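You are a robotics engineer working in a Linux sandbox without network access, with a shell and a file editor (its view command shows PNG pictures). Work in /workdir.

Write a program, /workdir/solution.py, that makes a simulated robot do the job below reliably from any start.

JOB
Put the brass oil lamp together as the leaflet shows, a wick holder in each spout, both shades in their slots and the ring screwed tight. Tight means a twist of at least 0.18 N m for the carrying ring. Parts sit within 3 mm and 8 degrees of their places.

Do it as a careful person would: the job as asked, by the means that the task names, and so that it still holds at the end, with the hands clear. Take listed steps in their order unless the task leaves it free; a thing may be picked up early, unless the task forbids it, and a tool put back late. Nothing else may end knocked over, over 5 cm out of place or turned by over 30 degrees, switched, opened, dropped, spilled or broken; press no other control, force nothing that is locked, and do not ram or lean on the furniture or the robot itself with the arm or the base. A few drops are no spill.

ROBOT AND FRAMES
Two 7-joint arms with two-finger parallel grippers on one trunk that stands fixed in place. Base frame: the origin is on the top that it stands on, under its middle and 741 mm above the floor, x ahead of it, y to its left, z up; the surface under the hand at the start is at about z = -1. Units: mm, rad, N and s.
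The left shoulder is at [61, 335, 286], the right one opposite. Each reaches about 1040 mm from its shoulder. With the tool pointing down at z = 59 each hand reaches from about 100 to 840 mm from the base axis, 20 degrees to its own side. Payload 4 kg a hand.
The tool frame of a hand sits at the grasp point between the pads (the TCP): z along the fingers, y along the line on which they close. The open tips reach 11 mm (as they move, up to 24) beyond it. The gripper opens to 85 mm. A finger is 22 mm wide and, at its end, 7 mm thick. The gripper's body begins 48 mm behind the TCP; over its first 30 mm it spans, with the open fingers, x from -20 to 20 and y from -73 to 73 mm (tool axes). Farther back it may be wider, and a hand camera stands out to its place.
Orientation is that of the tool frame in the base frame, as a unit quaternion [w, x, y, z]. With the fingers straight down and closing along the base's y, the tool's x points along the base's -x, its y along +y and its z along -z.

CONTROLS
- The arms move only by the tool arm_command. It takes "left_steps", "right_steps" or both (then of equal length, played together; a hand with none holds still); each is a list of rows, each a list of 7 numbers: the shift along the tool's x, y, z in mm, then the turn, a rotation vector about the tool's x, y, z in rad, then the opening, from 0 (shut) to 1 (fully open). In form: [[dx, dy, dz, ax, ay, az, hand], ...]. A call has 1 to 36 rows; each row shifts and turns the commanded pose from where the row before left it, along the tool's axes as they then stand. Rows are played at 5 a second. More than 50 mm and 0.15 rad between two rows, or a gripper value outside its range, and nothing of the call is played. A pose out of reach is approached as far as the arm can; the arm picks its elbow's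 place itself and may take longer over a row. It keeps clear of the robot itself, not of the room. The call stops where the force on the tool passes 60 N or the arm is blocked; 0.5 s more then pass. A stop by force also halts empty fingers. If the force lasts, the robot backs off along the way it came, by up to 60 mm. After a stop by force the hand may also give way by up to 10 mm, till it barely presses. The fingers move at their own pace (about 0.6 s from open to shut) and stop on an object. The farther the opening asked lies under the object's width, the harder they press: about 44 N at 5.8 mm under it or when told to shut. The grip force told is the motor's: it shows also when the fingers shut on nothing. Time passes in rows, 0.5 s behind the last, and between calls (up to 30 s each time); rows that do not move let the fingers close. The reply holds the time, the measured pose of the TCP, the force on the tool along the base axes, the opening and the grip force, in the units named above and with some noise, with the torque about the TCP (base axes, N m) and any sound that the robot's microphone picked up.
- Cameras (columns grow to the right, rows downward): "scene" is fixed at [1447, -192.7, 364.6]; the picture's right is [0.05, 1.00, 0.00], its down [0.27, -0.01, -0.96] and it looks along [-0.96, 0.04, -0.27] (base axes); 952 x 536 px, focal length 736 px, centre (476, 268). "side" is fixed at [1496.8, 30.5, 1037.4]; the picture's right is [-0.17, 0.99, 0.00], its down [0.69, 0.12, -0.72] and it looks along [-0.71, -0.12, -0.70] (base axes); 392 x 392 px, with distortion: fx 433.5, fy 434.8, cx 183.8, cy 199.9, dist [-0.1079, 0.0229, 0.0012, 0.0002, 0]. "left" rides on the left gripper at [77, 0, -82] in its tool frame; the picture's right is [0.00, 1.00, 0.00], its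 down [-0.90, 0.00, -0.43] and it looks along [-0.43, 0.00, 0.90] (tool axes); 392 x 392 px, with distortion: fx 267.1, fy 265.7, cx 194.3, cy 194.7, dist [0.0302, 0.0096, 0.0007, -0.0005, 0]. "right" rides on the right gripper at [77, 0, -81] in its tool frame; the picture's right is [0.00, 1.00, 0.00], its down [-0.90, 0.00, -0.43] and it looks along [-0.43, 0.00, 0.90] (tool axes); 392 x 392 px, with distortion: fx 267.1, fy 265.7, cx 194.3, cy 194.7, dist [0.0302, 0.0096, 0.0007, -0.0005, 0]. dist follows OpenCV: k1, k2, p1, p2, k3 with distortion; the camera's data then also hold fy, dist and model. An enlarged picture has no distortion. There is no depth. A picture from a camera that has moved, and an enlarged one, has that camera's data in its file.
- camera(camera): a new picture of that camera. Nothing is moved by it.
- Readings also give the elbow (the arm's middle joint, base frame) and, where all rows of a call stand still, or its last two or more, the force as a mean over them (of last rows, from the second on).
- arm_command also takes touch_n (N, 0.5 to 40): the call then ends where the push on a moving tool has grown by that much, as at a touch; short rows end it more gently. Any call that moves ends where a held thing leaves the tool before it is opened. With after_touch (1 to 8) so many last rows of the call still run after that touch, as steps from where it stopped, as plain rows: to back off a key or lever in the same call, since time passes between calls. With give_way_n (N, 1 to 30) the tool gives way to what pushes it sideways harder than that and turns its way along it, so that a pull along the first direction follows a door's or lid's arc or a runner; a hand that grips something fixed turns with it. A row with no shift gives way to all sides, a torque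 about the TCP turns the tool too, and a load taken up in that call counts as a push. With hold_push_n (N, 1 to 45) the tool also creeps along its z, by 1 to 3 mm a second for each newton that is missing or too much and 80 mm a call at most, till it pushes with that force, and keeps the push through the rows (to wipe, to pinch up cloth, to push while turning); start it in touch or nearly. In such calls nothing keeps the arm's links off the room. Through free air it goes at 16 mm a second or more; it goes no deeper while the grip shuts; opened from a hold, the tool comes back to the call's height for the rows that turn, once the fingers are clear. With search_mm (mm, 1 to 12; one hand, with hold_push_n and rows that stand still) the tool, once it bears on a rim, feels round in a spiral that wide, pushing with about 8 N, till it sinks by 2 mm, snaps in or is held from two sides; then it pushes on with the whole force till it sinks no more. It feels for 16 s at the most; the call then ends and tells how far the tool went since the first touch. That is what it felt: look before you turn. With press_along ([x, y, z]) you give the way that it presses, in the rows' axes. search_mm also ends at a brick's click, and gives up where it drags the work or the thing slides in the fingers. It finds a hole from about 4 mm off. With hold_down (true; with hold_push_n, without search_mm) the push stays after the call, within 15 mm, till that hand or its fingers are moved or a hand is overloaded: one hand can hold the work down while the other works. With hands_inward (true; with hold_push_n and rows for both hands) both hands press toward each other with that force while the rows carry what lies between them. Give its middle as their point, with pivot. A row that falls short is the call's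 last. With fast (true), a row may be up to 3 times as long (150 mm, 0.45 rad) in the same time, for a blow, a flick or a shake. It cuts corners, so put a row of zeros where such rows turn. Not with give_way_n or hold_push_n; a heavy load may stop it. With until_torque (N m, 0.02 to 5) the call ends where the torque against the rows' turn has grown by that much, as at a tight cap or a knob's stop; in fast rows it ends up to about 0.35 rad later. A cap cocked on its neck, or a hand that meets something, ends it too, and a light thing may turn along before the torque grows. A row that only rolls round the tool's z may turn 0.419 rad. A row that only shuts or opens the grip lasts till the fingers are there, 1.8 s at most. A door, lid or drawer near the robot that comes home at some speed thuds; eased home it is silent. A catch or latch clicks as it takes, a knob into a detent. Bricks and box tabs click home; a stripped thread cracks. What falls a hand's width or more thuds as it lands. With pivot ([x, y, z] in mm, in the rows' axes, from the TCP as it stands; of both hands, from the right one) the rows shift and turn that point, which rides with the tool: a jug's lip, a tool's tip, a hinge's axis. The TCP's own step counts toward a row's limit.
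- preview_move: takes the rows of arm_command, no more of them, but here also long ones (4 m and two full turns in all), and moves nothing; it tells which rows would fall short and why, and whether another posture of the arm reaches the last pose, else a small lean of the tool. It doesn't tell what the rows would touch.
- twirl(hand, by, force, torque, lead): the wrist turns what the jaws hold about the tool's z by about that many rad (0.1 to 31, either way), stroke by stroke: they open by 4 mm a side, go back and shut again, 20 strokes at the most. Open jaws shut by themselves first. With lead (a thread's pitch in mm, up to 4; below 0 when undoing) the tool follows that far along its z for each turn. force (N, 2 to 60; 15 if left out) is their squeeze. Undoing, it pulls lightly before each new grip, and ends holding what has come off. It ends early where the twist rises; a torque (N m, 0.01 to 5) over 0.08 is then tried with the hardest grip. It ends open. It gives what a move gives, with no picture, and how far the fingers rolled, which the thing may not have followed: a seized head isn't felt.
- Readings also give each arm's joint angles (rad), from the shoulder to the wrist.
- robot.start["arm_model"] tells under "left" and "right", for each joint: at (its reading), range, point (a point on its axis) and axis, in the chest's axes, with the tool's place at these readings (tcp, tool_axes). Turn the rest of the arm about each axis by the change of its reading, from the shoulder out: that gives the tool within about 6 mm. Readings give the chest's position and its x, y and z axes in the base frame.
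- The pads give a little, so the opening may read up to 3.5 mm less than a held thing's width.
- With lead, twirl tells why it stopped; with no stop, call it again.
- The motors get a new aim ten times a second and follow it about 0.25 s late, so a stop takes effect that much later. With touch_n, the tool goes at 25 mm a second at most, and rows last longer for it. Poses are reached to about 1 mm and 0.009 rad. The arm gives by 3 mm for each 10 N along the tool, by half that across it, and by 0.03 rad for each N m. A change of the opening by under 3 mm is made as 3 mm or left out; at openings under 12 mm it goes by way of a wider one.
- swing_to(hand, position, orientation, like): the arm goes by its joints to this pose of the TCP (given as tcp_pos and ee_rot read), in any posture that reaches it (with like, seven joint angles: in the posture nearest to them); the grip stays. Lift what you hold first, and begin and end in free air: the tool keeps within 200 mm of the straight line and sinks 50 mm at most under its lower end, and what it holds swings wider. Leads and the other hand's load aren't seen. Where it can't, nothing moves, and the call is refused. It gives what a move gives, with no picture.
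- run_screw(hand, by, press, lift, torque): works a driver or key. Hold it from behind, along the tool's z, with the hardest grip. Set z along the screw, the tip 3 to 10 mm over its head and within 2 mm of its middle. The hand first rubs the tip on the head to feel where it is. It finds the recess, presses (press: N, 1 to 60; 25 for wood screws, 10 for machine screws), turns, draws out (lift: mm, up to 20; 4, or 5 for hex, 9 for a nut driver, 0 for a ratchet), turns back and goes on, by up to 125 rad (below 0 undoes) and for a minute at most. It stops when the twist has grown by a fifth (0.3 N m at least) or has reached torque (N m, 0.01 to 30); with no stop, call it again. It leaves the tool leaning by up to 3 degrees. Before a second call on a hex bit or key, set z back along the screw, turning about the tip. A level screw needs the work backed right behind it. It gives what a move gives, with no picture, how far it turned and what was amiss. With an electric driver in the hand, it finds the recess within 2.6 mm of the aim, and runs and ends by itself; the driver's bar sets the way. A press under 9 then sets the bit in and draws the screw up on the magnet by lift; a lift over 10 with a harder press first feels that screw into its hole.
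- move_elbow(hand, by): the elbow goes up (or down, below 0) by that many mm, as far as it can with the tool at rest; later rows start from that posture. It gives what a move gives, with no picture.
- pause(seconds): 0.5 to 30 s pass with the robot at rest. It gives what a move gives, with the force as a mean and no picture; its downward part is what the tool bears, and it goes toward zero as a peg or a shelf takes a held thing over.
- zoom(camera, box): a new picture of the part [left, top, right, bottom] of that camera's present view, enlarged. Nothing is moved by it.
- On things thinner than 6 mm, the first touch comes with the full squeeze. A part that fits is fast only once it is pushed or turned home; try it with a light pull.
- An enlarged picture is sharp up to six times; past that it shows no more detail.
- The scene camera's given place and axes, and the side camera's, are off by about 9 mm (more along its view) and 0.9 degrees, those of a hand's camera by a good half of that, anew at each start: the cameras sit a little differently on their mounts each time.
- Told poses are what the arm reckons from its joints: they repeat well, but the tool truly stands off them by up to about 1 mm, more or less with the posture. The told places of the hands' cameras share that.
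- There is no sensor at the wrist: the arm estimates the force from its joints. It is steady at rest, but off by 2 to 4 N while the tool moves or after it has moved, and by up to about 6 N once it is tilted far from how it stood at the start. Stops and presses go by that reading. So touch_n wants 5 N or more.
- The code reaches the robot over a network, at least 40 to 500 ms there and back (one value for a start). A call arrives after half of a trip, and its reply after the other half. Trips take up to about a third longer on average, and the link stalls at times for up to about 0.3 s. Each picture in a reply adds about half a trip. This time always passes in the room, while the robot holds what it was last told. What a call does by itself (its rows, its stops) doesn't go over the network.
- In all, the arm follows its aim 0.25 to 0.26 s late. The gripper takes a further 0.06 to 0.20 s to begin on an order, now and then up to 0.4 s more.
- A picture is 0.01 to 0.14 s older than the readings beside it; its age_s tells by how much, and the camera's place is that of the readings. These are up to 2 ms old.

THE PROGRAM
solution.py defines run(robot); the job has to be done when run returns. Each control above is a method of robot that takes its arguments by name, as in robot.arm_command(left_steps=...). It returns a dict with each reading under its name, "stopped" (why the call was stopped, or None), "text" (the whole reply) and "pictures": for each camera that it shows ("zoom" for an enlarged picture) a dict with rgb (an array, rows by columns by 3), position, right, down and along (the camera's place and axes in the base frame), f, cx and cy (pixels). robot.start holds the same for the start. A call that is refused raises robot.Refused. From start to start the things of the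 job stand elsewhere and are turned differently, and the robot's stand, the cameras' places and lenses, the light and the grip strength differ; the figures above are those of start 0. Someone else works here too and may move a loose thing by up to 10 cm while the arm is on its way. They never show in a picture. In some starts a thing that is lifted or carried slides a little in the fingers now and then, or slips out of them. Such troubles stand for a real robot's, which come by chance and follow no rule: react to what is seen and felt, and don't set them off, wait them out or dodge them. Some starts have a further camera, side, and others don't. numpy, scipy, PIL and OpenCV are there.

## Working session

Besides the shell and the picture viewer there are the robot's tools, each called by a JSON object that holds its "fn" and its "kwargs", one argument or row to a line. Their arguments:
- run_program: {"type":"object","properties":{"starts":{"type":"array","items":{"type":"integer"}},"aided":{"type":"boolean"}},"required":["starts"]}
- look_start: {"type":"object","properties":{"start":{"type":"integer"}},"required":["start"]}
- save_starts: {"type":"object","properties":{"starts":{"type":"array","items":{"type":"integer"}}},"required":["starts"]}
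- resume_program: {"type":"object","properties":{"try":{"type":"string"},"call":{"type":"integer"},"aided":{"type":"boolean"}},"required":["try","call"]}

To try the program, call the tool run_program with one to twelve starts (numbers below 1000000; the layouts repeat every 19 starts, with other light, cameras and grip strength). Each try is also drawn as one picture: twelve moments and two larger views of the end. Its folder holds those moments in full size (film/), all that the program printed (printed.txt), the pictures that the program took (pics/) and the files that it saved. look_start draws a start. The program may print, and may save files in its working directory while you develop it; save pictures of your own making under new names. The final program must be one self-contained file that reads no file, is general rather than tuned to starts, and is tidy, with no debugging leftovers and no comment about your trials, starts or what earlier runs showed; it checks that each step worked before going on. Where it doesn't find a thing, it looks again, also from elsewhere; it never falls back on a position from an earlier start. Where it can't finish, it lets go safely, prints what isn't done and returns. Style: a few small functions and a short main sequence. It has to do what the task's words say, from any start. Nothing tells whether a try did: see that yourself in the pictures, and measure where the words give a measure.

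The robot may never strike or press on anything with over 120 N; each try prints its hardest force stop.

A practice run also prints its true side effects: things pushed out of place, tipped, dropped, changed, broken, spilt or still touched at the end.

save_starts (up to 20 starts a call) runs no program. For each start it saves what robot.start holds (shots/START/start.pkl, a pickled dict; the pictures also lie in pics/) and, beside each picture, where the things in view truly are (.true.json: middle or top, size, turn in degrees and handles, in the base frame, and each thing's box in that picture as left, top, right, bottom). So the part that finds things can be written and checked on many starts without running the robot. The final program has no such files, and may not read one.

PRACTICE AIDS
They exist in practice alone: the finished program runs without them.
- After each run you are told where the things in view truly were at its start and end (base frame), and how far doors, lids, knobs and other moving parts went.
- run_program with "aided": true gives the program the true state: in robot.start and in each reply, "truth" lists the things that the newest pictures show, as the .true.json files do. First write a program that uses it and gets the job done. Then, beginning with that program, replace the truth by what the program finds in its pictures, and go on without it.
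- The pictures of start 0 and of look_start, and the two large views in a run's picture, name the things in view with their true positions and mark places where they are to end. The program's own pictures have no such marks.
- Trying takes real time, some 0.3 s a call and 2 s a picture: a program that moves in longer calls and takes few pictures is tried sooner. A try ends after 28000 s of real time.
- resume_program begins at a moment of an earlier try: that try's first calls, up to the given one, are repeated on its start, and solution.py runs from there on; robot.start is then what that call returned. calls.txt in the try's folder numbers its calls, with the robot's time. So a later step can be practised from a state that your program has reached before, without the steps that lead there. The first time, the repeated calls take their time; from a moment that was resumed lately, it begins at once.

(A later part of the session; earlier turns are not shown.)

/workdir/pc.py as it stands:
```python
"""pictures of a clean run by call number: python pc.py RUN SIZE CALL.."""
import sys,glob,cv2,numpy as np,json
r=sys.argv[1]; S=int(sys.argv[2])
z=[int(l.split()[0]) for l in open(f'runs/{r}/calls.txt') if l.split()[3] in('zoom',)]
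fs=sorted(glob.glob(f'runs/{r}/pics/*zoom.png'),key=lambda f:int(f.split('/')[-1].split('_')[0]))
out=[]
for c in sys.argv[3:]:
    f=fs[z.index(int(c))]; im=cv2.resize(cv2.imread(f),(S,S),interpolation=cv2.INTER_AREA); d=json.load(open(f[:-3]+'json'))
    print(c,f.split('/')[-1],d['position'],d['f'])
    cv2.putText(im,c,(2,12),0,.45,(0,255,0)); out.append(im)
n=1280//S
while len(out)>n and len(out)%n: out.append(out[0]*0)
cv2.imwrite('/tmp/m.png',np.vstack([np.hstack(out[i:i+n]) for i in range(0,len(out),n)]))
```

{"fn": "run_program", "kwargs": {
  "starts": [89,92,93,94,95,98,100,105,108,114,139,158]
}}

```text
start 89: the program ran to its end; ended at 1045 s after 761 calls; force stops 0; side effects: none; picture: runs/037_start89/film.png
truly, at the start (base frame, mm): lamp foot middle [424.0, -165.0, 101.0], turned 33.0 degrees; vase turning middle [467.0, -31.0, 17.0], turned 49.0 degrees; ball turning middle [562.0, -151.0, 6.0], turned 168.0 degrees; oil font middle [536.0, -441.0, 14.0], turned -172.0 degrees; wick holder middle [-23.0, 158.0, 15.0], turned 145.0 degrees; wick holder middle [328.0, -87.0, 15.0], turned 21.0 degrees; wick holder middle [109.0, -167.0, 15.0], turned 101.0 degrees; wick holder middle [111.0, 264.0, 15.0], turned -1.0 degrees; font cover middle [517.0, -289.0, 3.0], turned -166.0 degrees; shade arm middle [661.0, -276.0, 2.0], turned -30.0 degrees; lamp shade middle [315.0, 68.0, 36.0], turned 139.0 degrees; lamp shade middle [260.0, 115.0, 36.0], turned 139.0 degrees; spool turning middle [381.0, 15.0, 16.0], turned 61.0 degrees; wooden collar middle [238.0, -136.0, 2.0], turned -1.0 degrees; carrying ring middle [195.0, 202.0, 4.0], turned 37.0 degrees; oil lamp leaflet middle [319.0, -578.0, 129.0], turned 142.0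 degrees
truly, at the end (base frame, mm): lamp foot middle [424.0, -165.0, 101.0], turned 33.0 degrees; vase turning middle [424.0, -165.0, 39.0], turned 52.0 degrees; ball turning middle [424.0, -166.0, 70.0], turned 171.0 degrees; oil font middle [424.0, -165.0, 98.0], turned -147.0 degrees; wick holder middle [364.0, -152.0, 116.0], turned 74.0 degrees; wick holder middle [437.0, -105.0, 116.0], turned -7.0 degrees; wick holder middle [411.0, -226.0, 116.0], turned 92.0 degrees; wick holder middle [485.0, -178.0, 116.0], turned 5.0 degrees; font cover middle [424.0, -165.0, 123.0], turned -148.0 degrees; shade arm middle [424.0, -166.0, 136.0], turned 33.0 degrees; lamp shade middle [484.0, -126.0, 165.0], turned -147.0 degrees; lamp shade middle [364.0, -205.0, 165.0], turned 34.0 degrees; spool turning middle [424.0, -166.0, 162.0], turned 49.0 degrees; wooden collar middle [424.0, -165.0, 188.0], turned -11.0 degrees; carrying ring middle [424.0, -165.0, 221.0], turned -15.0 degrees; oil lamp leaflet middle [319.0, -578.0, 129.0], turned 142.0 degrees
The lamp is put together.

start 92: the simulator could not run this start; take another

start 93: the program ran to its end; ended at 1605 s after 1104 calls; force stops 6, the hardest at 92 N; side effects: none; picture: runs/037_start93/film.png
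truly, at the start (base frame, mm): lamp foot middle [270.0, -77.0, 98.0], turned 159.0 degrees; vase turning middle [361.0, -193.0, 14.0], turned -48.0 degrees; ball turning middle [423.0, -156.0, 3.0], turned 62.0 degrees; oil font middle [643.0, -335.0, 11.0], turned 124.0 degrees; wick holder middle [39.0, 229.0, 12.0], turned 168.0 degrees; wick holder middle [413.0, -51.0, 12.0], turned -90.0 degrees; wick holder middle [153.0, 221.0, 12.0], turned 96.0 degrees; wick holder middle [336.0, 182.0, 12.0], turned 4.0 degrees; font cover middle [491.0, -242.0, 0.0], turned 45.0 degrees; shade arm middle [642.0, -120.0, -1.0], turned -6.0 degrees; lamp shade middle [191.0, 111.0, 33.0], turned 136.0 degrees; lamp shade middle [139.0, 161.0, 33.0], turned 136.0 degrees; spool turning middle [485.0, -37.0, 13.0], turned -138.0 degrees; wooden collar middle [152.0, 318.0, -1.0], turned -70.0 degrees; carrying ring middle [291.0, 213.0, 1.0], turned 146.0 degrees; oil lamp leaflet middle [424.0, -469.0, 126.0], turned 146.0 degrees
truly, at the end (base frame, mm): lamp foot middle [244.0, -73.0, 98.0], turned 160.0 degrees; vase turning middle [244.0, -73.0, 36.0], turned -39.0 degrees; ball turning middle [244.0, -74.0, 67.0], turned 69.0 degrees; oil font middle [244.0, -73.0, 95.0], turned 154.0 degrees; wick holder middle [204.0, 61.0, 1.0], turned -28.0 degrees; wick holder middle [186.0, -93.0, 114.0], turned -83.0 degrees; wick holder middle [263.0, -132.0, 114.0], turned 116.0 degrees; wick holder middle [224.0, -15.0, 114.0], turned 6.0 degrees; font cover middle [243.0, -73.0, 120.0], turned 50.0 degrees; shade arm middle [244.0, -73.0, 133.0], turned 159.0 degrees; lamp shade middle [192.0, 112.0, 33.0], turned 138.0 degrees; lamp shade middle [139.0, 161.0,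 33.0], turned 138.0 degrees; spool turning middle [518.0, -36.0, 13.0], turned -81.0 degrees; wooden collar middle [152.0, 318.0, -1.0], turned -70.0 degrees; carrying ring middle [291.0, 213.0, 1.0], turned 146.0 degrees; oil lamp leaflet middle [424.0, -469.0, 126.0], turned 146.0 degrees
Setback: the lamp is not where it was.
Setback: the wick holder cannot be taken where it is.
Setback: the wick holder cannot be taken where it is.
Setback: the wick holder cannot be taken where it is.
Setback: the wick holder cannot be taken where it is.
Setback: the hand did not get to the wick holder.
Setback: the hand did not get to the wick holder.
Setback: the hand did not get to the wick holder.
Setback: the hand did not get to the wick holder.
Setback: the hand did not get to the wick holder.
Setback: the hand did not get to the wick holder.
Setback: the hand did not get to the wick holder.
Setback: the hand did not get to the wick holder.
Setback: the hand did not get to the wick holder.
Not fitted: wick holder, spool, collar, carrying ring, shade, shade.

start 94: the program ran to its end; ended at 1018 s after 739 calls; force stops 0; side effects: none; picture: runs/037_start94/film.png
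truly, at the start (base frame, mm): lamp foot middle [378.0, -207.0, 101.0], turned 107.0 degrees; vase turning middle [496.0, -354.0, 17.0], turned 163.0 degrees; ball turning middle [302.0, 9.0, 6.0], turned -153.0 degrees; oil font middle [549.0, -494.0, 14.0], turned 81.0 degrees; wick holder middle [304.0, 116.0, 15.0], turned -46.0 degrees; wick holder middle [328.0, -57.0, 15.0], turned -111.0 degrees; wick holder middle [236.0, -223.0, 15.0], turned -74.0 degrees; wick holder middle [281.0, -77.0, 15.0], turned -113.0 degrees; font cover middle [583.0, -201.0, 3.0], turned -90.0 degrees; shade arm middle [728.0, -432.0, 2.0], turned 167.0 degrees; lamp shade middle [221.0, 67.0, 36.0], turned 158.0 degrees; lamp shade middle [155.0, 95.0, 36.0], turned 158.0 degrees; spool turning middle [249.0, 159.0, 16.0], turned 7.0 degrees; wooden collar middle [473.0, -86.0, 2.0], turned -144.0 degrees; carrying ring middle [390.0, 14.0, 4.0], turned 30.0 degrees; oil lamp leaflet middle [331.0, -597.0, 129.0], turned 139.0 degrees
truly, at the end (base frame, mm): lamp foot middle [378.0, -207.0, 101.0], turned 102.0 degrees; vase turning middle [379.0, -207.0, 39.0], turned 153.0 degrees; ball turning middle [377.0, -207.0, 70.0], turned -126.0 degrees; oil font middle [379.0, -206.0, 98.0], turned 103.0 degrees; wick holder middle [412.0, -154.0, 117.0], turned -96.0 degrees; wick holder middle [326.0, -173.0, 117.0], turned -129.0 degrees; wick holder middle [431.0, -239.0, 117.0], turned -95.0 degrees; wick holder middle [346.0, -259.0, 117.0], turned -131.0 degrees; font cover middle [378.0, -207.0, 123.0], turned -79.0 degrees; shade arm middle [379.0, -206.0, 136.0], turned 100.0 degrees; lamp shade middle [367.0, -136.0, 166.0], turned 100.0 degrees; lamp shade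 middle [391.0, -277.0, 166.0], turned 100.0 degrees; spool turning middle [379.0, -207.0, 162.0], turned 17.0 degrees; wooden collar middle [379.0, -207.0, 188.0], turned -144.0 degrees; carrying ring middle [378.0, -207.0, 221.0], turned 29.0 degrees; oil lamp leaflet middle [331.0, -597.0, 129.0], turned 139.0 degrees
The lamp is put together.

start 95: the program ran to its end; ended at 1035 s after 777 calls; force stops 0; side effects: none; picture: runs/037_start95/film.png
truly, at the start (base frame, mm): lamp foot middle [407.0, -155.0, 100.0], turned 144.0 degrees; vase turning middle [583.0, -25.0, 16.0], turned 152.0 degrees; ball turning middle [317.0, -40.0, 5.0], turned -113.0 degrees; oil font middle [690.0, -364.0, 13.0], turned -143.0 degrees; wick holder middle [161.0, -184.0, 13.0], turned -129.0 degrees; wick holder middle [537.0, -231.0, 13.0], turned -129.0 degrees; wick holder middle [459.0, 63.0, 13.0], turned -48.0 degrees; wick holder middle [330.0, -213.0, 13.0], turned 72.0 degrees; font cover middle [440.0, 6.0, 2.0], turned -46.0 degrees; shade arm middle [816.0, -222.0, 1.0], turned -7.0 degrees; lamp shade middle [279.0, 65.0, 34.0], turned 164.0 degrees; lamp shade middle [210.0, 85.0, 34.0], turned 164.0 degrees; spool turning middle [300.0, 143.0, 15.0], turned -132.0 degrees; wooden collar middle [82.0, -39.0, 1.0], turned 155.0 degrees; carrying ring middle [388.0, 69.0, 3.0], turned -34.0 degrees; shade block middle [244.0, 75.0, 3.0], turned 164.0 degrees
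truly, at the end (base frame, mm): lamp foot middle [408.0, -155.0, 100.0], turned 144.0 degrees; vase turning middle [407.0, -156.0, 38.0], turned 138.0 degrees; ball turning middle [408.0, -156.0, 69.0], turned -132.0 degrees; oil font middle [408.0, -155.0, 97.0], turned 146.0 degrees; wick holder middle [396.0, -94.0, 115.0], turned -129.0 degrees; wick holder middle [347.0, -167.0, 115.0], turned -114.0 degrees; wick holder middle [420.0, -217.0, 115.0], turned -33.0 degrees; wick holder middle [469.0, -144.0, 115.0], turned -54.0 degrees; font cover middle [408.0, -155.0, 121.0], turned -65.0 degrees; shade arm middle [408.0, -155.0, 134.0], turned -39.0 degrees; lamp shade middle [352.0, -111.0, 164.0], turned 142.0 degrees; lamp shade middle [464.0, -200.0, 164.0], turned 142.0 degrees; spool turning middle [408.0, -155.0, 160.0], turned -125.0 degrees; wooden collar middle [408.0, -156.0, 186.0], turned -155.0 degrees; carrying ring middle [408.0, -155.0, 220.0], turned -92.0 degrees; oil lamp leaflet middle [563.0, -509.0, 127.0], turned 147.0 degrees
The lamp is put together.

start 98: the program ran to its end; ended at 1099 s after 808 calls; force stops 0; side effects: none; picture: runs/037_start98/film.png
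truly, at the start (base frame, mm): lamp foot middle [544.0, -43.0, 96.0], turned 71.0 degrees; vase turning middle [419.0, -270.0, 12.0], turned -141.0 degrees; ball turning middle [497.0, -217.0, 1.0], turned -152.0 degrees; oil font middle [664.0, -387.0, 9.0], turned -113.0 degrees; wick holder middle [263.0, -41.0, 10.0], turned 31.0 degrees; wick holder middle [152.0, 162.0, 10.0], turned 36.0 degrees; wick holder middle [310.0, 241.0, 10.0], turned 160.0 degrees; wick holder middle [248.0, -111.0, 10.0], turned 125.0 degrees; font cover middle [784.0, -130.0, -2.0], turned 174.0 degrees; shade arm middle [696.0, -262.0, -3.0], turned 127.0 degrees; lamp shade middle [340.0, 40.0, 31.0], turned 175.0 degrees; lamp shade middle [269.0, 46.0, 31.0], turned 175.0 degrees; spool turning middle [367.0, -88.0, 11.0], turned 163.0 degrees; wooden collar middle [376.0, 104.0, -3.0], turned -136.0 degrees; carrying ring middle [192.0, 248.0, -1.0], turned -83.0 degrees; oil lamp leaflet middle [447.0, -476.0, 124.0], turned 142.0 degrees
truly, at the end (base frame, mm): lamp foot middle [544.0, -43.0, 96.0], turned 71.0 degrees; vase turning middle [544.0, -44.0, 34.0], turned -134.0 degrees; ball turning middle [544.0, -43.0, 65.0], turned -174.0 degrees; oil font middle [544.0, -43.0, 93.0], turned -108.0 degrees; wick holder middle [599.0, -14.0, 112.0], turned 30.0 degrees; wick holder middle [516.0, 13.0, 112.0], turned 17.0 degrees; wick holder middle [572.0, -98.0, 112.0], turned -179.0 degrees; wick holder middle [488.0, -71.0, 112.0], turned 125.0 degrees; font cover middle [545.0, -43.0, 118.0], turned -166.0 degrees; shade arm middle [544.0, -42.0, 131.0], turned -109.0 degrees; lamp shade middle [520.0, -111.0, 161.0], turned -109.0 degrees; lamp shade middle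 [567.0, 25.0, 161.0], turned -109.0 degrees; spool turning middle [543.0, -42.0, 157.0], turned 144.0 degrees; wooden collar middle [544.0, -43.0, 183.0], turned -126.0 degrees; carrying ring middle [544.0, -43.0, 216.0], turned -162.0 degrees; oil lamp leaflet middle [447.0, -476.0, 124.0], turned 142.0 degrees
Setback: the font cover is no longer there.
The lamp is put together.

start 100: the program ran to its end; ended at 1146 s after 793 calls; force stops 0; side effects: none; picture: runs/037_start100/film.png
truly, at the start (base frame, mm): lamp foot middle [352.0, -408.0, 100.0], turned 26.0 degrees; vase turning middle [586.0, -523.0, 16.0], turned -96.0 degrees; ball turning middle [102.0, -152.0, 5.0], turned 19.0 degrees; oil font middle [486.0, -599.0, 13.0], turned 46.0 degrees; wick holder middle [322.0, 24.0, 14.0], turned 111.0 degrees; wick holder middle [348.0, 77.0, 14.0], turned -30.0 degrees; wick holder middle [481.0, -149.0, 14.0], turned 84.0 degrees; wick holder middle [395.0, 83.0, 14.0], turned -155.0 degrees; font cover middle [357.0, -95.0, 2.0], turned -9.0 degrees; shade arm middle [478.0, -249.0, 1.0], turned 114.0 degrees; lamp shade middle [223.0, 22.0, 35.0], turned 129.0 degrees; lamp shade middle [177.0, 77.0, 35.0], turned 129.0 degrees; spool turning middle [384.0, -199.0, 15.0], turned -28.0 degrees; wooden collar middle [109.0, -210.0, 1.0], turned -134.0 degrees; carrying ring middle [290.0, 151.0, 3.0], turned -10.0 degrees; oil lamp leaflet middle [203.0, -593.0, 128.0], turned 125.0 degrees
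truly, at the end (base frame, mm): lamp foot middle [352.0, -409.0, 100.0], turned 26.0 degrees; vase turning middle [352.0, -410.0, 38.0], turned -116.0 degrees; ball turning middle [352.0, -410.0, 69.0], turned 60.0 degrees; oil font middle [352.0, -409.0, 97.0], turned 25.0 degrees; wick holder middle [331.0, -467.0, 116.0], turned 105.0 degrees; wick holder middle [411.0, -431.0, 116.0], turned -33.0 degrees; wick holder middle [373.0, -352.0, 115.0], turned 96.0 degrees; wick holder middle [293.0, -388.0, 115.0], turned -173.0 degrees; font cover middle [351.0, -408.0, 122.0], turned 2.0 degrees; shade arm middle [351.0, -409.0, 135.0], turned 25.0 degrees; lamp shade middle [286.0, -441.0, 164.0], turned -155.0 degrees; lamp shade middle [416.0, -380.0, 164.0], turned 26.0 degrees; spool turning middle [352.0, -409.0, 161.0], turned -32.0 degrees; wooden collar middle [352.0, -410.0, 187.0], turned -123.0 degrees; carrying ring middle [352.0, -409.0, 220.0], turned -31.0 degrees; oil lamp leaflet middle [203.0, -593.0, 128.0], turned 125.0 degrees
Setback: the left hand did not get through.
The lamp is put together.

start 105: the program ran to its end; ended at 1194 s after 896 calls; force stops 0; side effects: none; picture: runs/037_start105/film.png
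truly, at the start (base frame, mm): lamp foot middle [405.0, -79.0, 99.0], turned 84.0 degrees; vase turning middle [543.0, -289.0, 15.0], turned 145.0 degrees; ball turning middle [295.0, 26.0, 4.0], turned 114.0 degrees; oil font middle [671.0, -150.0, 12.0], turned 18.0 degrees; wick holder middle [508.0, -219.0, 12.0], turned -2.0 degrees; wick holder middle [352.0, 55.0, 12.0], turned 177.0 degrees; wick holder middle [286.0, -149.0, 12.0], turned -12.0 degrees; wick holder middle [235.0, 200.0, 12.0], turned 43.0 degrees; font cover middle [580.0, -11.0, 1.0], turned 60.0 degrees; shade arm middle [797.0, -222.0, 0.0], turned -103.0 degrees; lamp shade middle [202.0, 67.0, 33.0], turned 125.0 degrees; lamp shade middle [161.0, 126.0, 33.0], turned 125.0 degrees; spool turning middle [394.0, 128.0, 14.0], turned -91.0 degrees; wooden collar middle [250.0, -20.0, 0.0], turned 104.0 degrees; carrying ring middle [64.0, 215.0, 2.0], turned -57.0 degrees; oil lamp leaflet middle [398.0, -426.0, 126.0], turned 155.0 degrees
truly, at the end (base frame, mm): lamp foot middle [404.0, -80.0, 99.0], turned 84.0 degrees; vase turning middle [403.0, -80.0, 36.0], turned 111.0 degrees; ball turning middle [403.0, -80.0, 67.0], turned 123.0 degrees; oil font middle [403.0, -80.0, 95.0], turned -96.0 degrees; wick holder middle [364.0, -32.0, 114.0], turned 4.0 degrees; wick holder middle [452.0, -42.0, 114.0], turned -160.0 degrees; wick holder middle [442.0, -129.0, 114.0], turned -7.0 degrees; font cover middle [404.0, -81.0, 120.0], turned 54.0 degrees; shade arm middle [404.0, -80.0, 133.0], turned -97.0 degrees; lamp shade middle [395.0, -152.0, 163.0], turned 83.0 degrees; lamp shade middle [412.0, -9.0, 163.0], turned 84.0 degrees; spool turning middle [404.0, -80.0,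 159.0], turned -96.0 degrees; wooden collar middle [403.0, -80.0, 185.0], turned 98.0 degrees; carrying ring middle [404.0, -80.0, 219.0], turned -148.0 degrees; oil lamp leaflet middle [398.0, -426.0, 126.0], turned 155.0 degrees
Setback: the left hand did not get through.
Setback: the right hand did not get through.
The lamp is put together.

start 108: the program ran to its end; ended at 1036 s after 784 calls; force stops 0; side effects: none; picture: runs/037_start108/film.png
truly, at the start (base frame, mm): lamp foot middle [424.0, -165.0, 95.0], turned 33.0 degrees; vase turning middle [467.0, -31.0, 11.0], turned 49.0 degrees; ball turning middle [562.0, -151.0, 0.0], turned 168.0 degrees; oil font middle [536.0, -441.0, 8.0], turned -172.0 degrees; wick holder middle [-23.0, 158.0, 9.0], turned 145.0 degrees; wick holder middle [328.0, -87.0, 9.0], turned 21.0 degrees; wick holder middle [109.0, -167.0, 9.0], turned 101.0 degrees; wick holder middle [111.0, 264.0, 9.0], turned -1.0 degrees; font cover middle [517.0, -289.0, -3.0], turned -166.0 degrees; shade arm middle [661.0, -276.0, -4.0], turned -30.0 degrees; lamp shade middle [315.0, 68.0, 30.0], turned 139.0 degrees; lamp shade middle [260.0, 115.0, 30.0], turned 139.0 degrees; spool turning middle [381.0, 15.0, 10.0], turned 61.0 degrees; wooden collar middle [238.0, -136.0, -4.0], turned -1.0 degrees; carrying ring middle [195.0, 202.0, -2.0], turned 37.0 degrees; oil lamp leaflet middle [319.0, -578.0, 123.0], turned 142.0 degrees
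truly, at the end (base frame, mm): lamp foot middle [424.0, -165.0, 95.0], turned 26.0 degrees; vase turning middle [424.0, -165.0, 33.0], turned 57.0 degrees; ball turning middle [424.0, -166.0, 64.0], turned 141.0 degrees; oil font middle [424.0, -165.0, 92.0], turned -153.0 degrees; wick holder middle [365.0, -147.0, 111.0], turned 69.0 degrees; wick holder middle [443.0, -105.0, 111.0], turned -14.0 degrees; wick holder middle [406.0, -225.0, 111.0], turned 86.0 degrees; wick holder middle [484.0, -184.0, 111.0], turned -20.0 degrees; font cover middle [424.0, -166.0, 117.0], turned -155.0 degrees; shade arm middle [424.0, -165.0, 130.0], turned 26.0 degrees; lamp shade middle [487.0, -133.0, 160.0], turned -153.0 degrees; lamp shade middle [359.0, -198.0, 160.0], turned 27.0 degrees; spool turning middle [424.0, -166.0, 156.0], turned 57.0 degrees; wooden collar middle [424.0, -165.0, 182.0], turned -20.0 degrees; carrying ring middle [424.0, -165.0, 215.0], turned -47.0 degrees; oil lamp leaflet middle [319.0, -578.0, 123.0], turned 142.0 degrees
The lamp is put together.

start 114: the program ran to its end; ended at 1194 s after 764 calls; force stops 0; side effects: none; picture: runs/037_start114/film.png
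truly, at the start (base frame, mm): lamp foot middle [407.0, -155.0, 103.0], turned 144.0 degrees; vase turning middle [583.0, -25.0, 19.0], turned 152.0 degrees; ball turning middle [317.0, -40.0, 8.0], turned -113.0 degrees; oil font middle [690.0, -364.0, 16.0], turned -143.0 degrees; wick holder middle [161.0, -184.0, 17.0], turned -129.0 degrees; wick holder middle [537.0, -231.0, 17.0], turned -129.0 degrees; wick holder middle [459.0, 63.0, 17.0], turned -48.0 degrees; wick holder middle [330.0, -213.0, 17.0], turned 72.0 degrees; font cover middle [440.0, 6.0, 5.0], turned -46.0 degrees; shade arm middle [816.0, -222.0, 4.0], turned -7.0 degrees; lamp shade middle [279.0, 65.0, 38.0], turned 164.0 degrees; lamp shade middle [210.0, 85.0, 38.0], turned 164.0 degrees; spool turning middle [300.0, 143.0, 18.0], turned -132.0 degrees; wooden collar middle [82.0, -39.0, 4.0], turned 155.0 degrees; carrying ring middle [388.0, 69.0, 6.0], turned -34.0 degrees; shade block middle [244.0, 75.0, 6.0], turned 164.0 degrees
truly, at the end (base frame, mm): lamp foot middle [407.0, -154.0, 103.0], turned 144.0 degrees; vase turning middle [406.0, -154.0, 41.0], turned 144.0 degrees; ball turning middle [407.0, -155.0, 72.0], turned -133.0 degrees; oil font middle [407.0, -154.0, 100.0], turned 145.0 degrees; wick holder middle [396.0, -93.0, 118.0], turned -131.0 degrees; wick holder middle [345.0, -164.0, 119.0], turned -135.0 degrees; wick holder middle [417.0, -215.0, 119.0], turned -32.0 degrees; wick holder middle [468.0, -143.0, 118.0], turned -57.0 degrees; font cover middle [407.0, -155.0, 125.0], turned -68.0 degrees; shade arm middle [407.0, -155.0, 138.0], turned -34.0 degrees; lamp shade middle [347.0, -114.0, 167.0], turned 147.0 degrees; lamp shade middle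 [466.0, -194.0, 167.0], turned 147.0 degrees; spool turning middle [406.0, -154.0, 164.0], turned -121.0 degrees; wooden collar middle [407.0, -154.0, 190.0], turned -134.0 degrees; carrying ring middle [407.0, -154.0, 223.0], turned -92.0 degrees; oil lamp leaflet middle [563.0, -509.0, 131.0], turned 147.0 degrees
The lamp is put together.

start 139: the program ran to its end; ended at 1090 s after 838 calls; force stops 0; side effects: none; picture: runs/037_start139/film.png
truly, at the start (base frame, mm): lamp foot middle [364.0, -155.0, 103.0], turned -36.0 degrees; vase turning middle [577.0, -18.0, 19.0], turned -81.0 degrees; ball turning middle [6.0, 123.0, 8.0], turned -93.0 degrees; oil font middle [670.0, -306.0, 16.0], turned 38.0 degrees; wick holder middle [91.0, -48.0, 5.0], turned 164.0 degrees; wick holder middle [290.0, -24.0, 16.0], turned 58.0 degrees; wick holder middle [454.0, -65.0, 16.0], turned 57.0 degrees; wick holder middle [326.0, 166.0, 16.0], turned -43.0 degrees; font cover middle [502.0, -242.0, 5.0], turned 10.0 degrees; shade arm middle [697.0, -123.0, 4.0], turned -20.0 degrees; lamp shade middle [263.0, 64.0, 37.0], turned 144.0 degrees; lamp shade middle [205.0, 106.0, 37.0], turned 144.0 degrees; spool turning middle [389.0, 6.0, 18.0], turned 145.0 degrees; wooden collar middle [35.0, 182.0, 4.0], turned 38.0 degrees; carrying ring middle [260.0, 198.0, 6.0], turned 164.0 degrees; oil lamp leaflet middle [458.0, -507.0, 130.0], turned 149.0 degrees
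truly, at the end (base frame, mm): lamp foot middle [364.0, -156.0, 103.0], turned -36.0 degrees; vase turning middle [363.0, -155.0, 41.0], turned -88.0 degrees; ball turning middle [364.0, -155.0, 72.0], turned -132.0 degrees; oil font middle [364.0, -156.0, 100.0], turned -35.0 degrees; wick holder middle [303.0, -167.0, 118.0], turned -37.0 degrees; wick holder middle [425.0, -146.0, 118.0], turned 57.0 degrees; wick holder middle [375.0, -218.0, 118.0], turned 51.0 degrees; wick holder middle [353.0, -96.0, 118.0], turned -62.0 degrees; font cover middle [365.0, -156.0, 124.0], turned -10.0 degrees; shade arm middle [363.0, -156.0, 137.0], turned -36.0 degrees; lamp shade middle [422.0, -197.0, 167.0], turned 144.0 degrees; lamp shade middle [305.0, -115.0, 167.0], turned 145.0 degrees; spool turning middle [363.0, -156.0, 163.0], turned 140.0 degrees; wooden collar middle [363.0, -156.0, 189.0], turned 35.0 degrees; carrying ring middle [364.0, -156.0, 223.0], turned 102.0 degrees; oil lamp leaflet middle [458.0, -507.0, 130.0], turned 149.0 degrees
Setback: the collar is not in the hand.
The lamp is put together.

start 158: the program ran to its end; ended at 1097 s after 917 calls; force stops 0; side effects: none; picture: runs/037_start158/film.png
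truly, at the start (base frame, mm): lamp foot middle [364.0, -155.0, 98.0], turned -36.0 degrees; vase turning middle [577.0, -18.0, 14.0], turned -81.0 degrees; ball turning middle [6.0, 123.0, 3.0], turned -93.0 degrees; oil font middle [670.0, -306.0, 11.0], turned 38.0 degrees; wick holder middle [91.0, -48.0, 0.0], turned 164.0 degrees; wick holder middle [290.0, -24.0, 11.0], turned 58.0 degrees; wick holder middle [454.0, -65.0, 11.0], turned 57.0 degrees; wick holder middle [326.0, 166.0, 11.0], turned -43.0 degrees; font cover middle [502.0, -242.0, 0.0], turned 10.0 degrees; shade arm middle [697.0, -123.0, -1.0], turned -20.0 degrees; lamp shade middle [263.0, 64.0, 32.0], turned 144.0 degrees; lamp shade middle [205.0, 106.0, 32.0], turned 144.0 degrees; spool turning middle [389.0, 6.0, 13.0], turned 145.0 degrees; wooden collar middle [35.0, 182.0, -1.0], turned 38.0 degrees; carrying ring middle [260.0, 198.0, 1.0], turned 164.0 degrees; oil lamp leaflet middle [458.0, -507.0, 126.0], turned 149.0 degrees
truly, at the end (base frame, mm): lamp foot middle [365.0, -154.0, 98.0], turned -36.0 degrees; vase turning middle [365.0, -154.0, 36.0], turned -84.0 degrees; ball turning middle [365.0, -155.0, 67.0], turned -114.0 degrees; oil font middle [364.0, -154.0, 95.0], turned -36.0 degrees; wick holder middle [303.0, -164.0, 113.0], turned -36.0 degrees; wick holder middle [425.0, -145.0, 113.0], turned 56.0 degrees; wick holder middle [374.0, -216.0, 113.0], turned 50.0 degrees; wick holder middle [355.0, -93.0, 113.0], turned -62.0 degrees; font cover middle [365.0, -154.0, 120.0], turned 4.0 degrees; shade arm middle [364.0, -155.0, 133.0], turned -36.0 degrees; lamp shade middle [422.0, -197.0, 162.0], turned 144.0 degrees; lamp shade middle [307.0, -112.0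, 162.0], turned 144.0 degrees; spool turning middle [365.0, -154.0, 159.0], turned 143.0 degrees; wooden collar middle [365.0, -155.0, 185.0], turned 51.0 degrees; carrying ring middle [365.0, -154.0, 218.0], turned -88.0 degrees; oil lamp leaflet middle [458.0, -507.0, 126.0], turned 149.0 degrees
Setback: the font is not in the hand.
Setback: the carrying ring is not in the hand.
Setback: the carrying ring is not in the hand.
The lamp is put together.
```

```bash
cd /workdir && cmp solution.py versions/v25.py && echo same && wc -l solution.py && python pc.py 037_start105 160 $(grep zoom runs/037_start105/calls.txt | tail -8 | cut -d' ' -f1); cat runs/037_start93/printed.txt | head -60; ls runs/037_start93
```

```text
same
1835 solution.py
884 942_zoom.png [579.4, -55.4, 460.5] 1049.5
885 943_zoom.png [579.4, -55.4, 460.5] 1608.6
886 944_zoom.png [579.4, -55.4, 460.5] 1594.8
887 945_zoom.png [579.4, -55.4, 460.5] 1608.6
888 946_zoom.png [579.4, -55.4, 460.5] 1604.6
889 947_zoom.png [579.4, -55.4, 460.5] 1105.6
890 948_zoom.png [579.4, -55.4, 460.5] 1049.5
895 953_zoom.png [580.2, -55.4, 459.5] 1604.6
Setback: the lamp is not where it was.
Setback: the wick holder cannot be taken where it is.
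Setback: the wick holder cannot be taken where it is.
Setback: the wick holder cannot be taken where it is.
Setback: the wick holder cannot be taken where it is.
Setback: the hand did not get to the wick holder.
Setback: the hand did not get to the wick holder.
Setback: the hand did not get to the wick holder.
Setback: the hand did not get to the wick holder.
Setback: the hand did not get to the wick holder.
Setback: the hand did not get to the wick holder.
Setback: the hand did not get to the wick holder.
Setback: the hand did not get to the wick holder.
Setback: the hand did not get to the wick holder.
Not fitted: wick holder, spool, collar, carrying ring, shade, shade.
calls.txt
film
film.png
pics
printed.txt
solution.py
```

View /tmp/m.png

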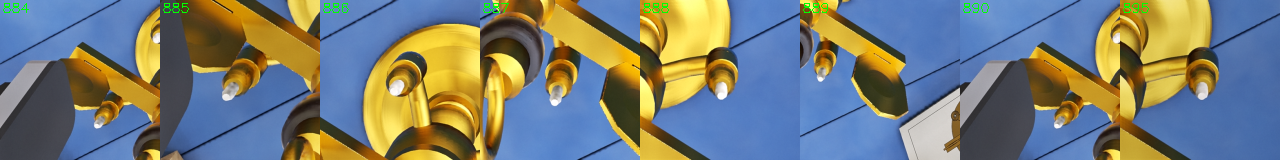

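View /workdir/runs/037_start93/film.png

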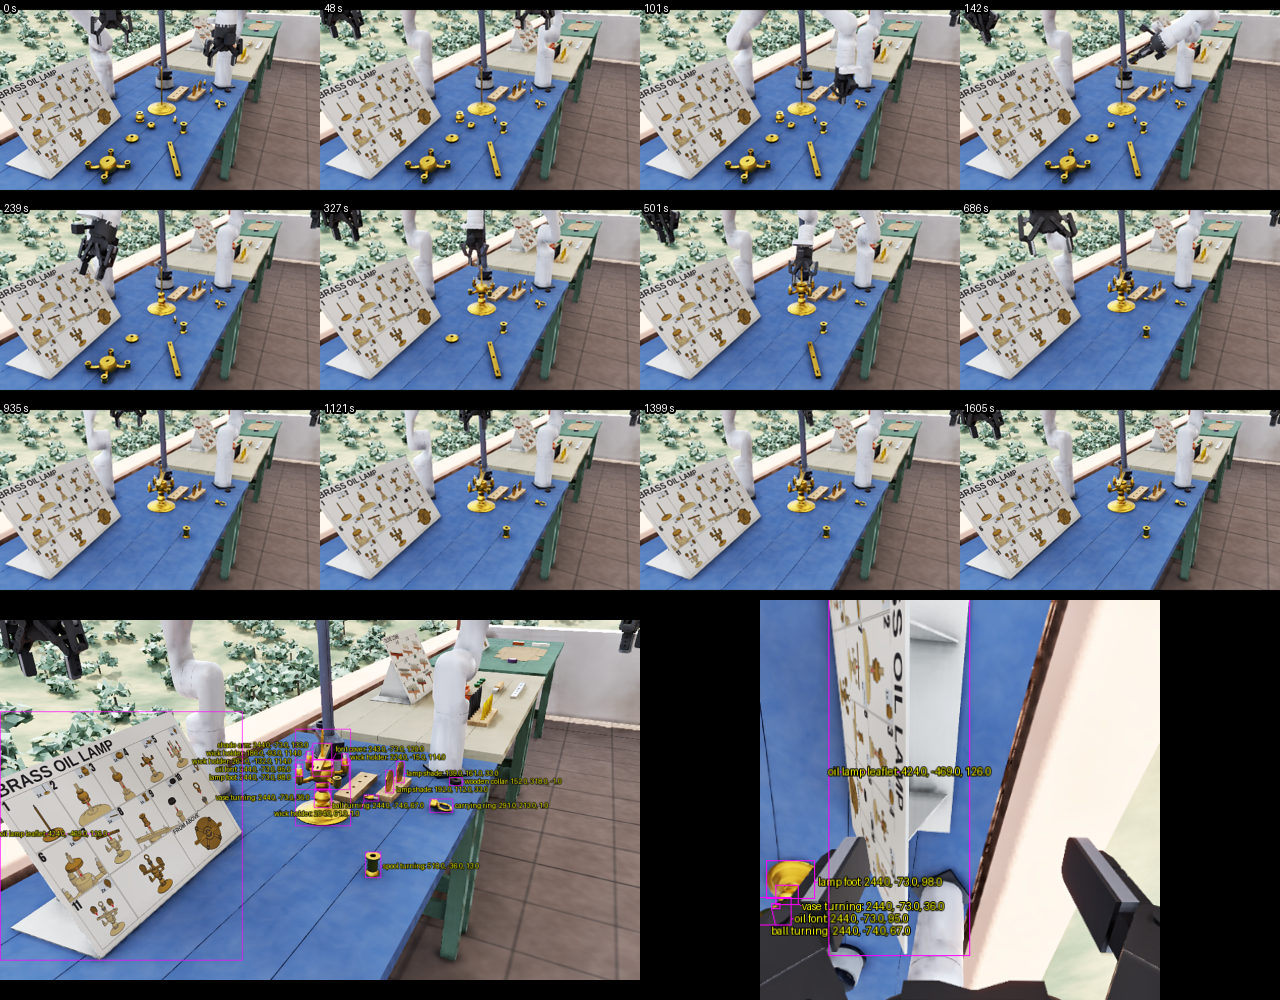

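```bash
cd /workdir && cat cl.py; cat pc.py; wc -l runs/037_start93/calls.txt; head -c 1500 runs/037_start93/calls.txt; grep -n -i "stop" runs/037_start93/calls.txt | cut -c1-200 | head -40
```

```text
"""compact call list of a clean run with the hand's place at each picture: python cl.py RUN T0 T1"""
import warnings; warnings.simplefilter('ignore')
from clean_log import *
r=sys.argv[1]; L={l['call']:l for l in load(r)[0]}; last=None; pt=0
for c in (l.split() for l in open(f'runs/{r}/calls.txt')):
    n,t=int(c[0]),float(c[1])
    if float(sys.argv[2])<=t<=float(sys.argv[3]):
        if n in L:
            T=L[n]['at']; same=last is not None and norm((T-last)[:3,3])<2; last=T
            print(f"z{n}" if same else f"\nz{n} t{t:.0f} {T[:3,3].round().astype(int).tolist()}{angles_of(T).round().astype(int).tolist()} f{L[n]['f']:.0f}",end=' ')
        else: print(c[3][0]+(f'{t-pt:.0f}' if c[3][0]!='p' else ''),end=' ')
    pt=t
"""pictures of a clean run by call number: python pc.py RUN SIZE CALL.."""
import sys,glob,cv2,numpy as np,json
r=sys.argv[1]; S=int(sys.argv[2])
z=[int(l.split()[0]) for l in open(f'runs/{r}/calls.txt') if l.split()[3] in('zoom',)]
fs=sorted(glob.glob(f'runs/{r}/pics/*zoom.png'),key=lambda f:int(f.split('/')[-1].split('_')[0]))
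out=[]
for c in sys.argv[3:]:
    f=fs[z.index(int(c))]; im=cv2.resize(cv2.imread(f),(S,S),interpolation=cv2.INTER_AREA); d=json.load(open(f[:-3]+'json'))
    print(c,f.split('/')[-1],d['position'],d['f'])
    cv2.putText(im,c,(2,12),0,.45,(0,255,0)); out.append(im)
n=1280//S
while len(out)>n and len(out)%n: out.append(out[0]*0)
cv2.imwrite('/tmp/m.png',np.vstack([np.hstack(out[i:i+n]) for i in range(0,len(out),n)]))
1104 runs/037_start93/calls.txt
1 0.1 s preview_move
2 1.6 s arm_command
3 9.1 s swing_to
4 9.2 s zoom
5 9.4 s zoom
6 12.3 s preview_move
7 13.4 s arm_command
8 20.9 s swing_to
9 21.0 s zoom
10 21.3 s zoom
11 24.3 s preview_move
12 28.1 s arm_command
13 28.2 s zoom
14 28.5 s zoom
15 30.7 s zoom
16 32.6 s zoom
17 35.2 s zoom
18 37.8 s zoom
19 43.3 s zoom
20 46.6 s zoom
21 48.4 s zoom
22 49.5 s preview_move
23 51.4 s arm_command
24 51.6 s zoom
25 52.0 s zoom
26 52.2 s zoom
27 54.7 s zoom
28 56.5 s zoom
29 58.6 s zoom
30 63.8 s swing_to
31 64.0 s preview_move
32 65.2 s arm_command
33 65.4 s zoom
34 65.7 s zoom
35 67.5 s zoom
36 69.0 s zoom
37 72.5 s preview_move
38 75.9 s arm_command
39 76.0 s zoom
40 76.4 s zoom
41 77.7 s zoom
42 78.3 s zoom
43 78.6 s preview_move
44 80.8 s arm_command
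45 81.0 s zoom
46 81.3 s zoom
47 81.7 s zoom
48 82.0 s preview_move
49 84.2 s arm_command
50 84.3 s zoom
51 84.7 s zoom
52 85.9 s zoom
53 88.9 s arm_command
54 89.2 s preview_move
55 89.3 s preview_move
56 92.1 s arm_command
57 92.2 s preview_move
58 94.7 s arm_command
59 99.2 s arm_command
60 99.4 s preview_move
61 100.6 s arm_command
62 102.2 s preview_move
63 102.4 s preview_move
64 104.6 s arm_command
65 104.8 s preview_move
66 106.2 s arm_command
67 110.3 s swing_to
68 110.5 s preview_move
69 110.8 s preview_move
70 110.9 s preview_move
71 113.3 s arm_command
72 113.5 s preview_move
73 115.4 s arm_command
74 115.6 s preview_move
75 117.6 s arm_command
76 117.7 s preview_move
77 120.3 s arm_command
78 120.5 s preview_move
7
```

```bash
cd /workdir && python cl.py 037_start93 330 760
```

```text
p p a3 s5 p p p a3 p a2 p a2 p a1 
z231 t350 [327, 184, 107][-15, 10] f597 p a2 p a3 a1 a2 p p a3 p a1 
z243 t364 [234, -20, 170][-8, 10] f846 z244 p a2 a1 a2 a1 a1 p a2 
z253 t375 [235, -19, 212][-8, 10] f989 p p p a2 p a2 p a1 
z262 t384 [151, 210, 107][60, 10] f598 p a1 p a2 a1 a2 p p a3 p a2 p a1 
z276 t399 [296, -147, 171][82, 10] f847 z277 p a2 a2 a1 a1 p a2 
z285 t409 [293, -145, 212][82, 10] f988 m3 p p p a3 p a1 p a1 
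z295 t420 [69, 205, 99][135, 30] f601 p a1 p a3 a1 a2 p p a3 p a3 p a1 
z309 t435 [346, -75, 171][128, 30] f858 z310 p a2 a1 a1 a1 a2 a1 a1 p a2 
z321 t447 [349, -78, 204][127, 30] f992 m3 p p a3 s6 p p p a3 p a2 p a2 p a2 p a1 
z339 t471 [464, -225, 83][-30, 30] f562 p a2 p a3 a2 a2 p p a2 p a2 
z351 t485 [234, -60, 252][-23, 30] f741 z352 p a2 a1 a4 a3 a2 a1 p a2 
z362 t504 [237, -63, 205][-23, 30] f876 p p p a3 p a2 p a1 
z371 t511 [612, -117, 89][-6, 25] f299 p a1 p a3 a1 a2 p p a3 p a3 p a1 
z385 t527 [241, -99, 255][-22, 25] f411 z386 p p a2 p a2 
z392 t534 [399, -77, 360][-50, 15] f271 z393 z394 p p a3 p p a3 p a1 p p a2 p a1 p p a2 p p a2 p p a2 p a2 p p a3 
z422 t561 [592, -85, 30][-15, 25] f411 p a1 a3 a1 p a2 p p a2 p a2 a2 
z435 t575 [569, -82, 360][-15, 24] f271 z436 z437 z438 p p p a3 p a1 
z445 t584 [632, -101, 89][-18, 25] f297 p a1 p a2 a1 a2 p p a3 p a3 p a1 
z459 t599 [241, -39, 255][-25, 25] f410 z460 p a2 a3 a3 a2 a1 p a2 
z469 t615 [216, -62, 224][-21, 25] f445 z470 z471 z472 z473 p p a2 p a2 a1 
z480 t624 [374, -73, 360][-52, 15] f1605 z481 z482 p p a3 p a1 a1 
z489 t630 [216, 53, 360][-60, 15] f1609 z490 p p a3 p a1 a1 
z497 t637 [127, -129, 360][-82, 15] f1607 p p a3 p a1 a1 
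z504 t643 [326, -175, 360][-62, 15] f1607 p p a3 p a1 a1 
z511 t648 [325, 29, 360][-49, 15] f1599 p p a2 p a1 a1 
z518 t654 [128, -17, 360][-79, 15] f1605 p p a3 p a1 a1 
z525 t660 [214, -200, 360][-74, 15] f1603 s5 p a4 
z529 t670 [359, 31, 381][5, 23] f271 z530 p a2 
z533 t673 [257, 192, 379][7, 0] f271 z534 z535 z536 z537 s3 p a2 
z541 t682 [298, -636, 381][-62, 10] f271 z542 p a4 
z545 t686 [625, -342, 378][13, 29] f271 p a3 
z548 t690 [443, -211, 380][-26, 26] f271 z549 z550 p a2 
z553 t692 [242, -94, 382][3, -3] f271 z554 z555 p p a2 p a1 a1 
z562 t700 [338, 61, 360][55, 15] f1441 p p a3 p a1 a1 
z569 t705 [180, 188, 360][77, 15] f1469 p p a3 p a1 a1 
z576 t710 [91, 6, 360][85, 14] f1367 a31 z578 z579 z580 s5 p a3 
z584 t751 [351, 68, 379][-17, 23] f271 p a4 
z587 t755 [202, 212, 379][65, -4] f271 z588 z589 z590 z591 z592 z593 
```

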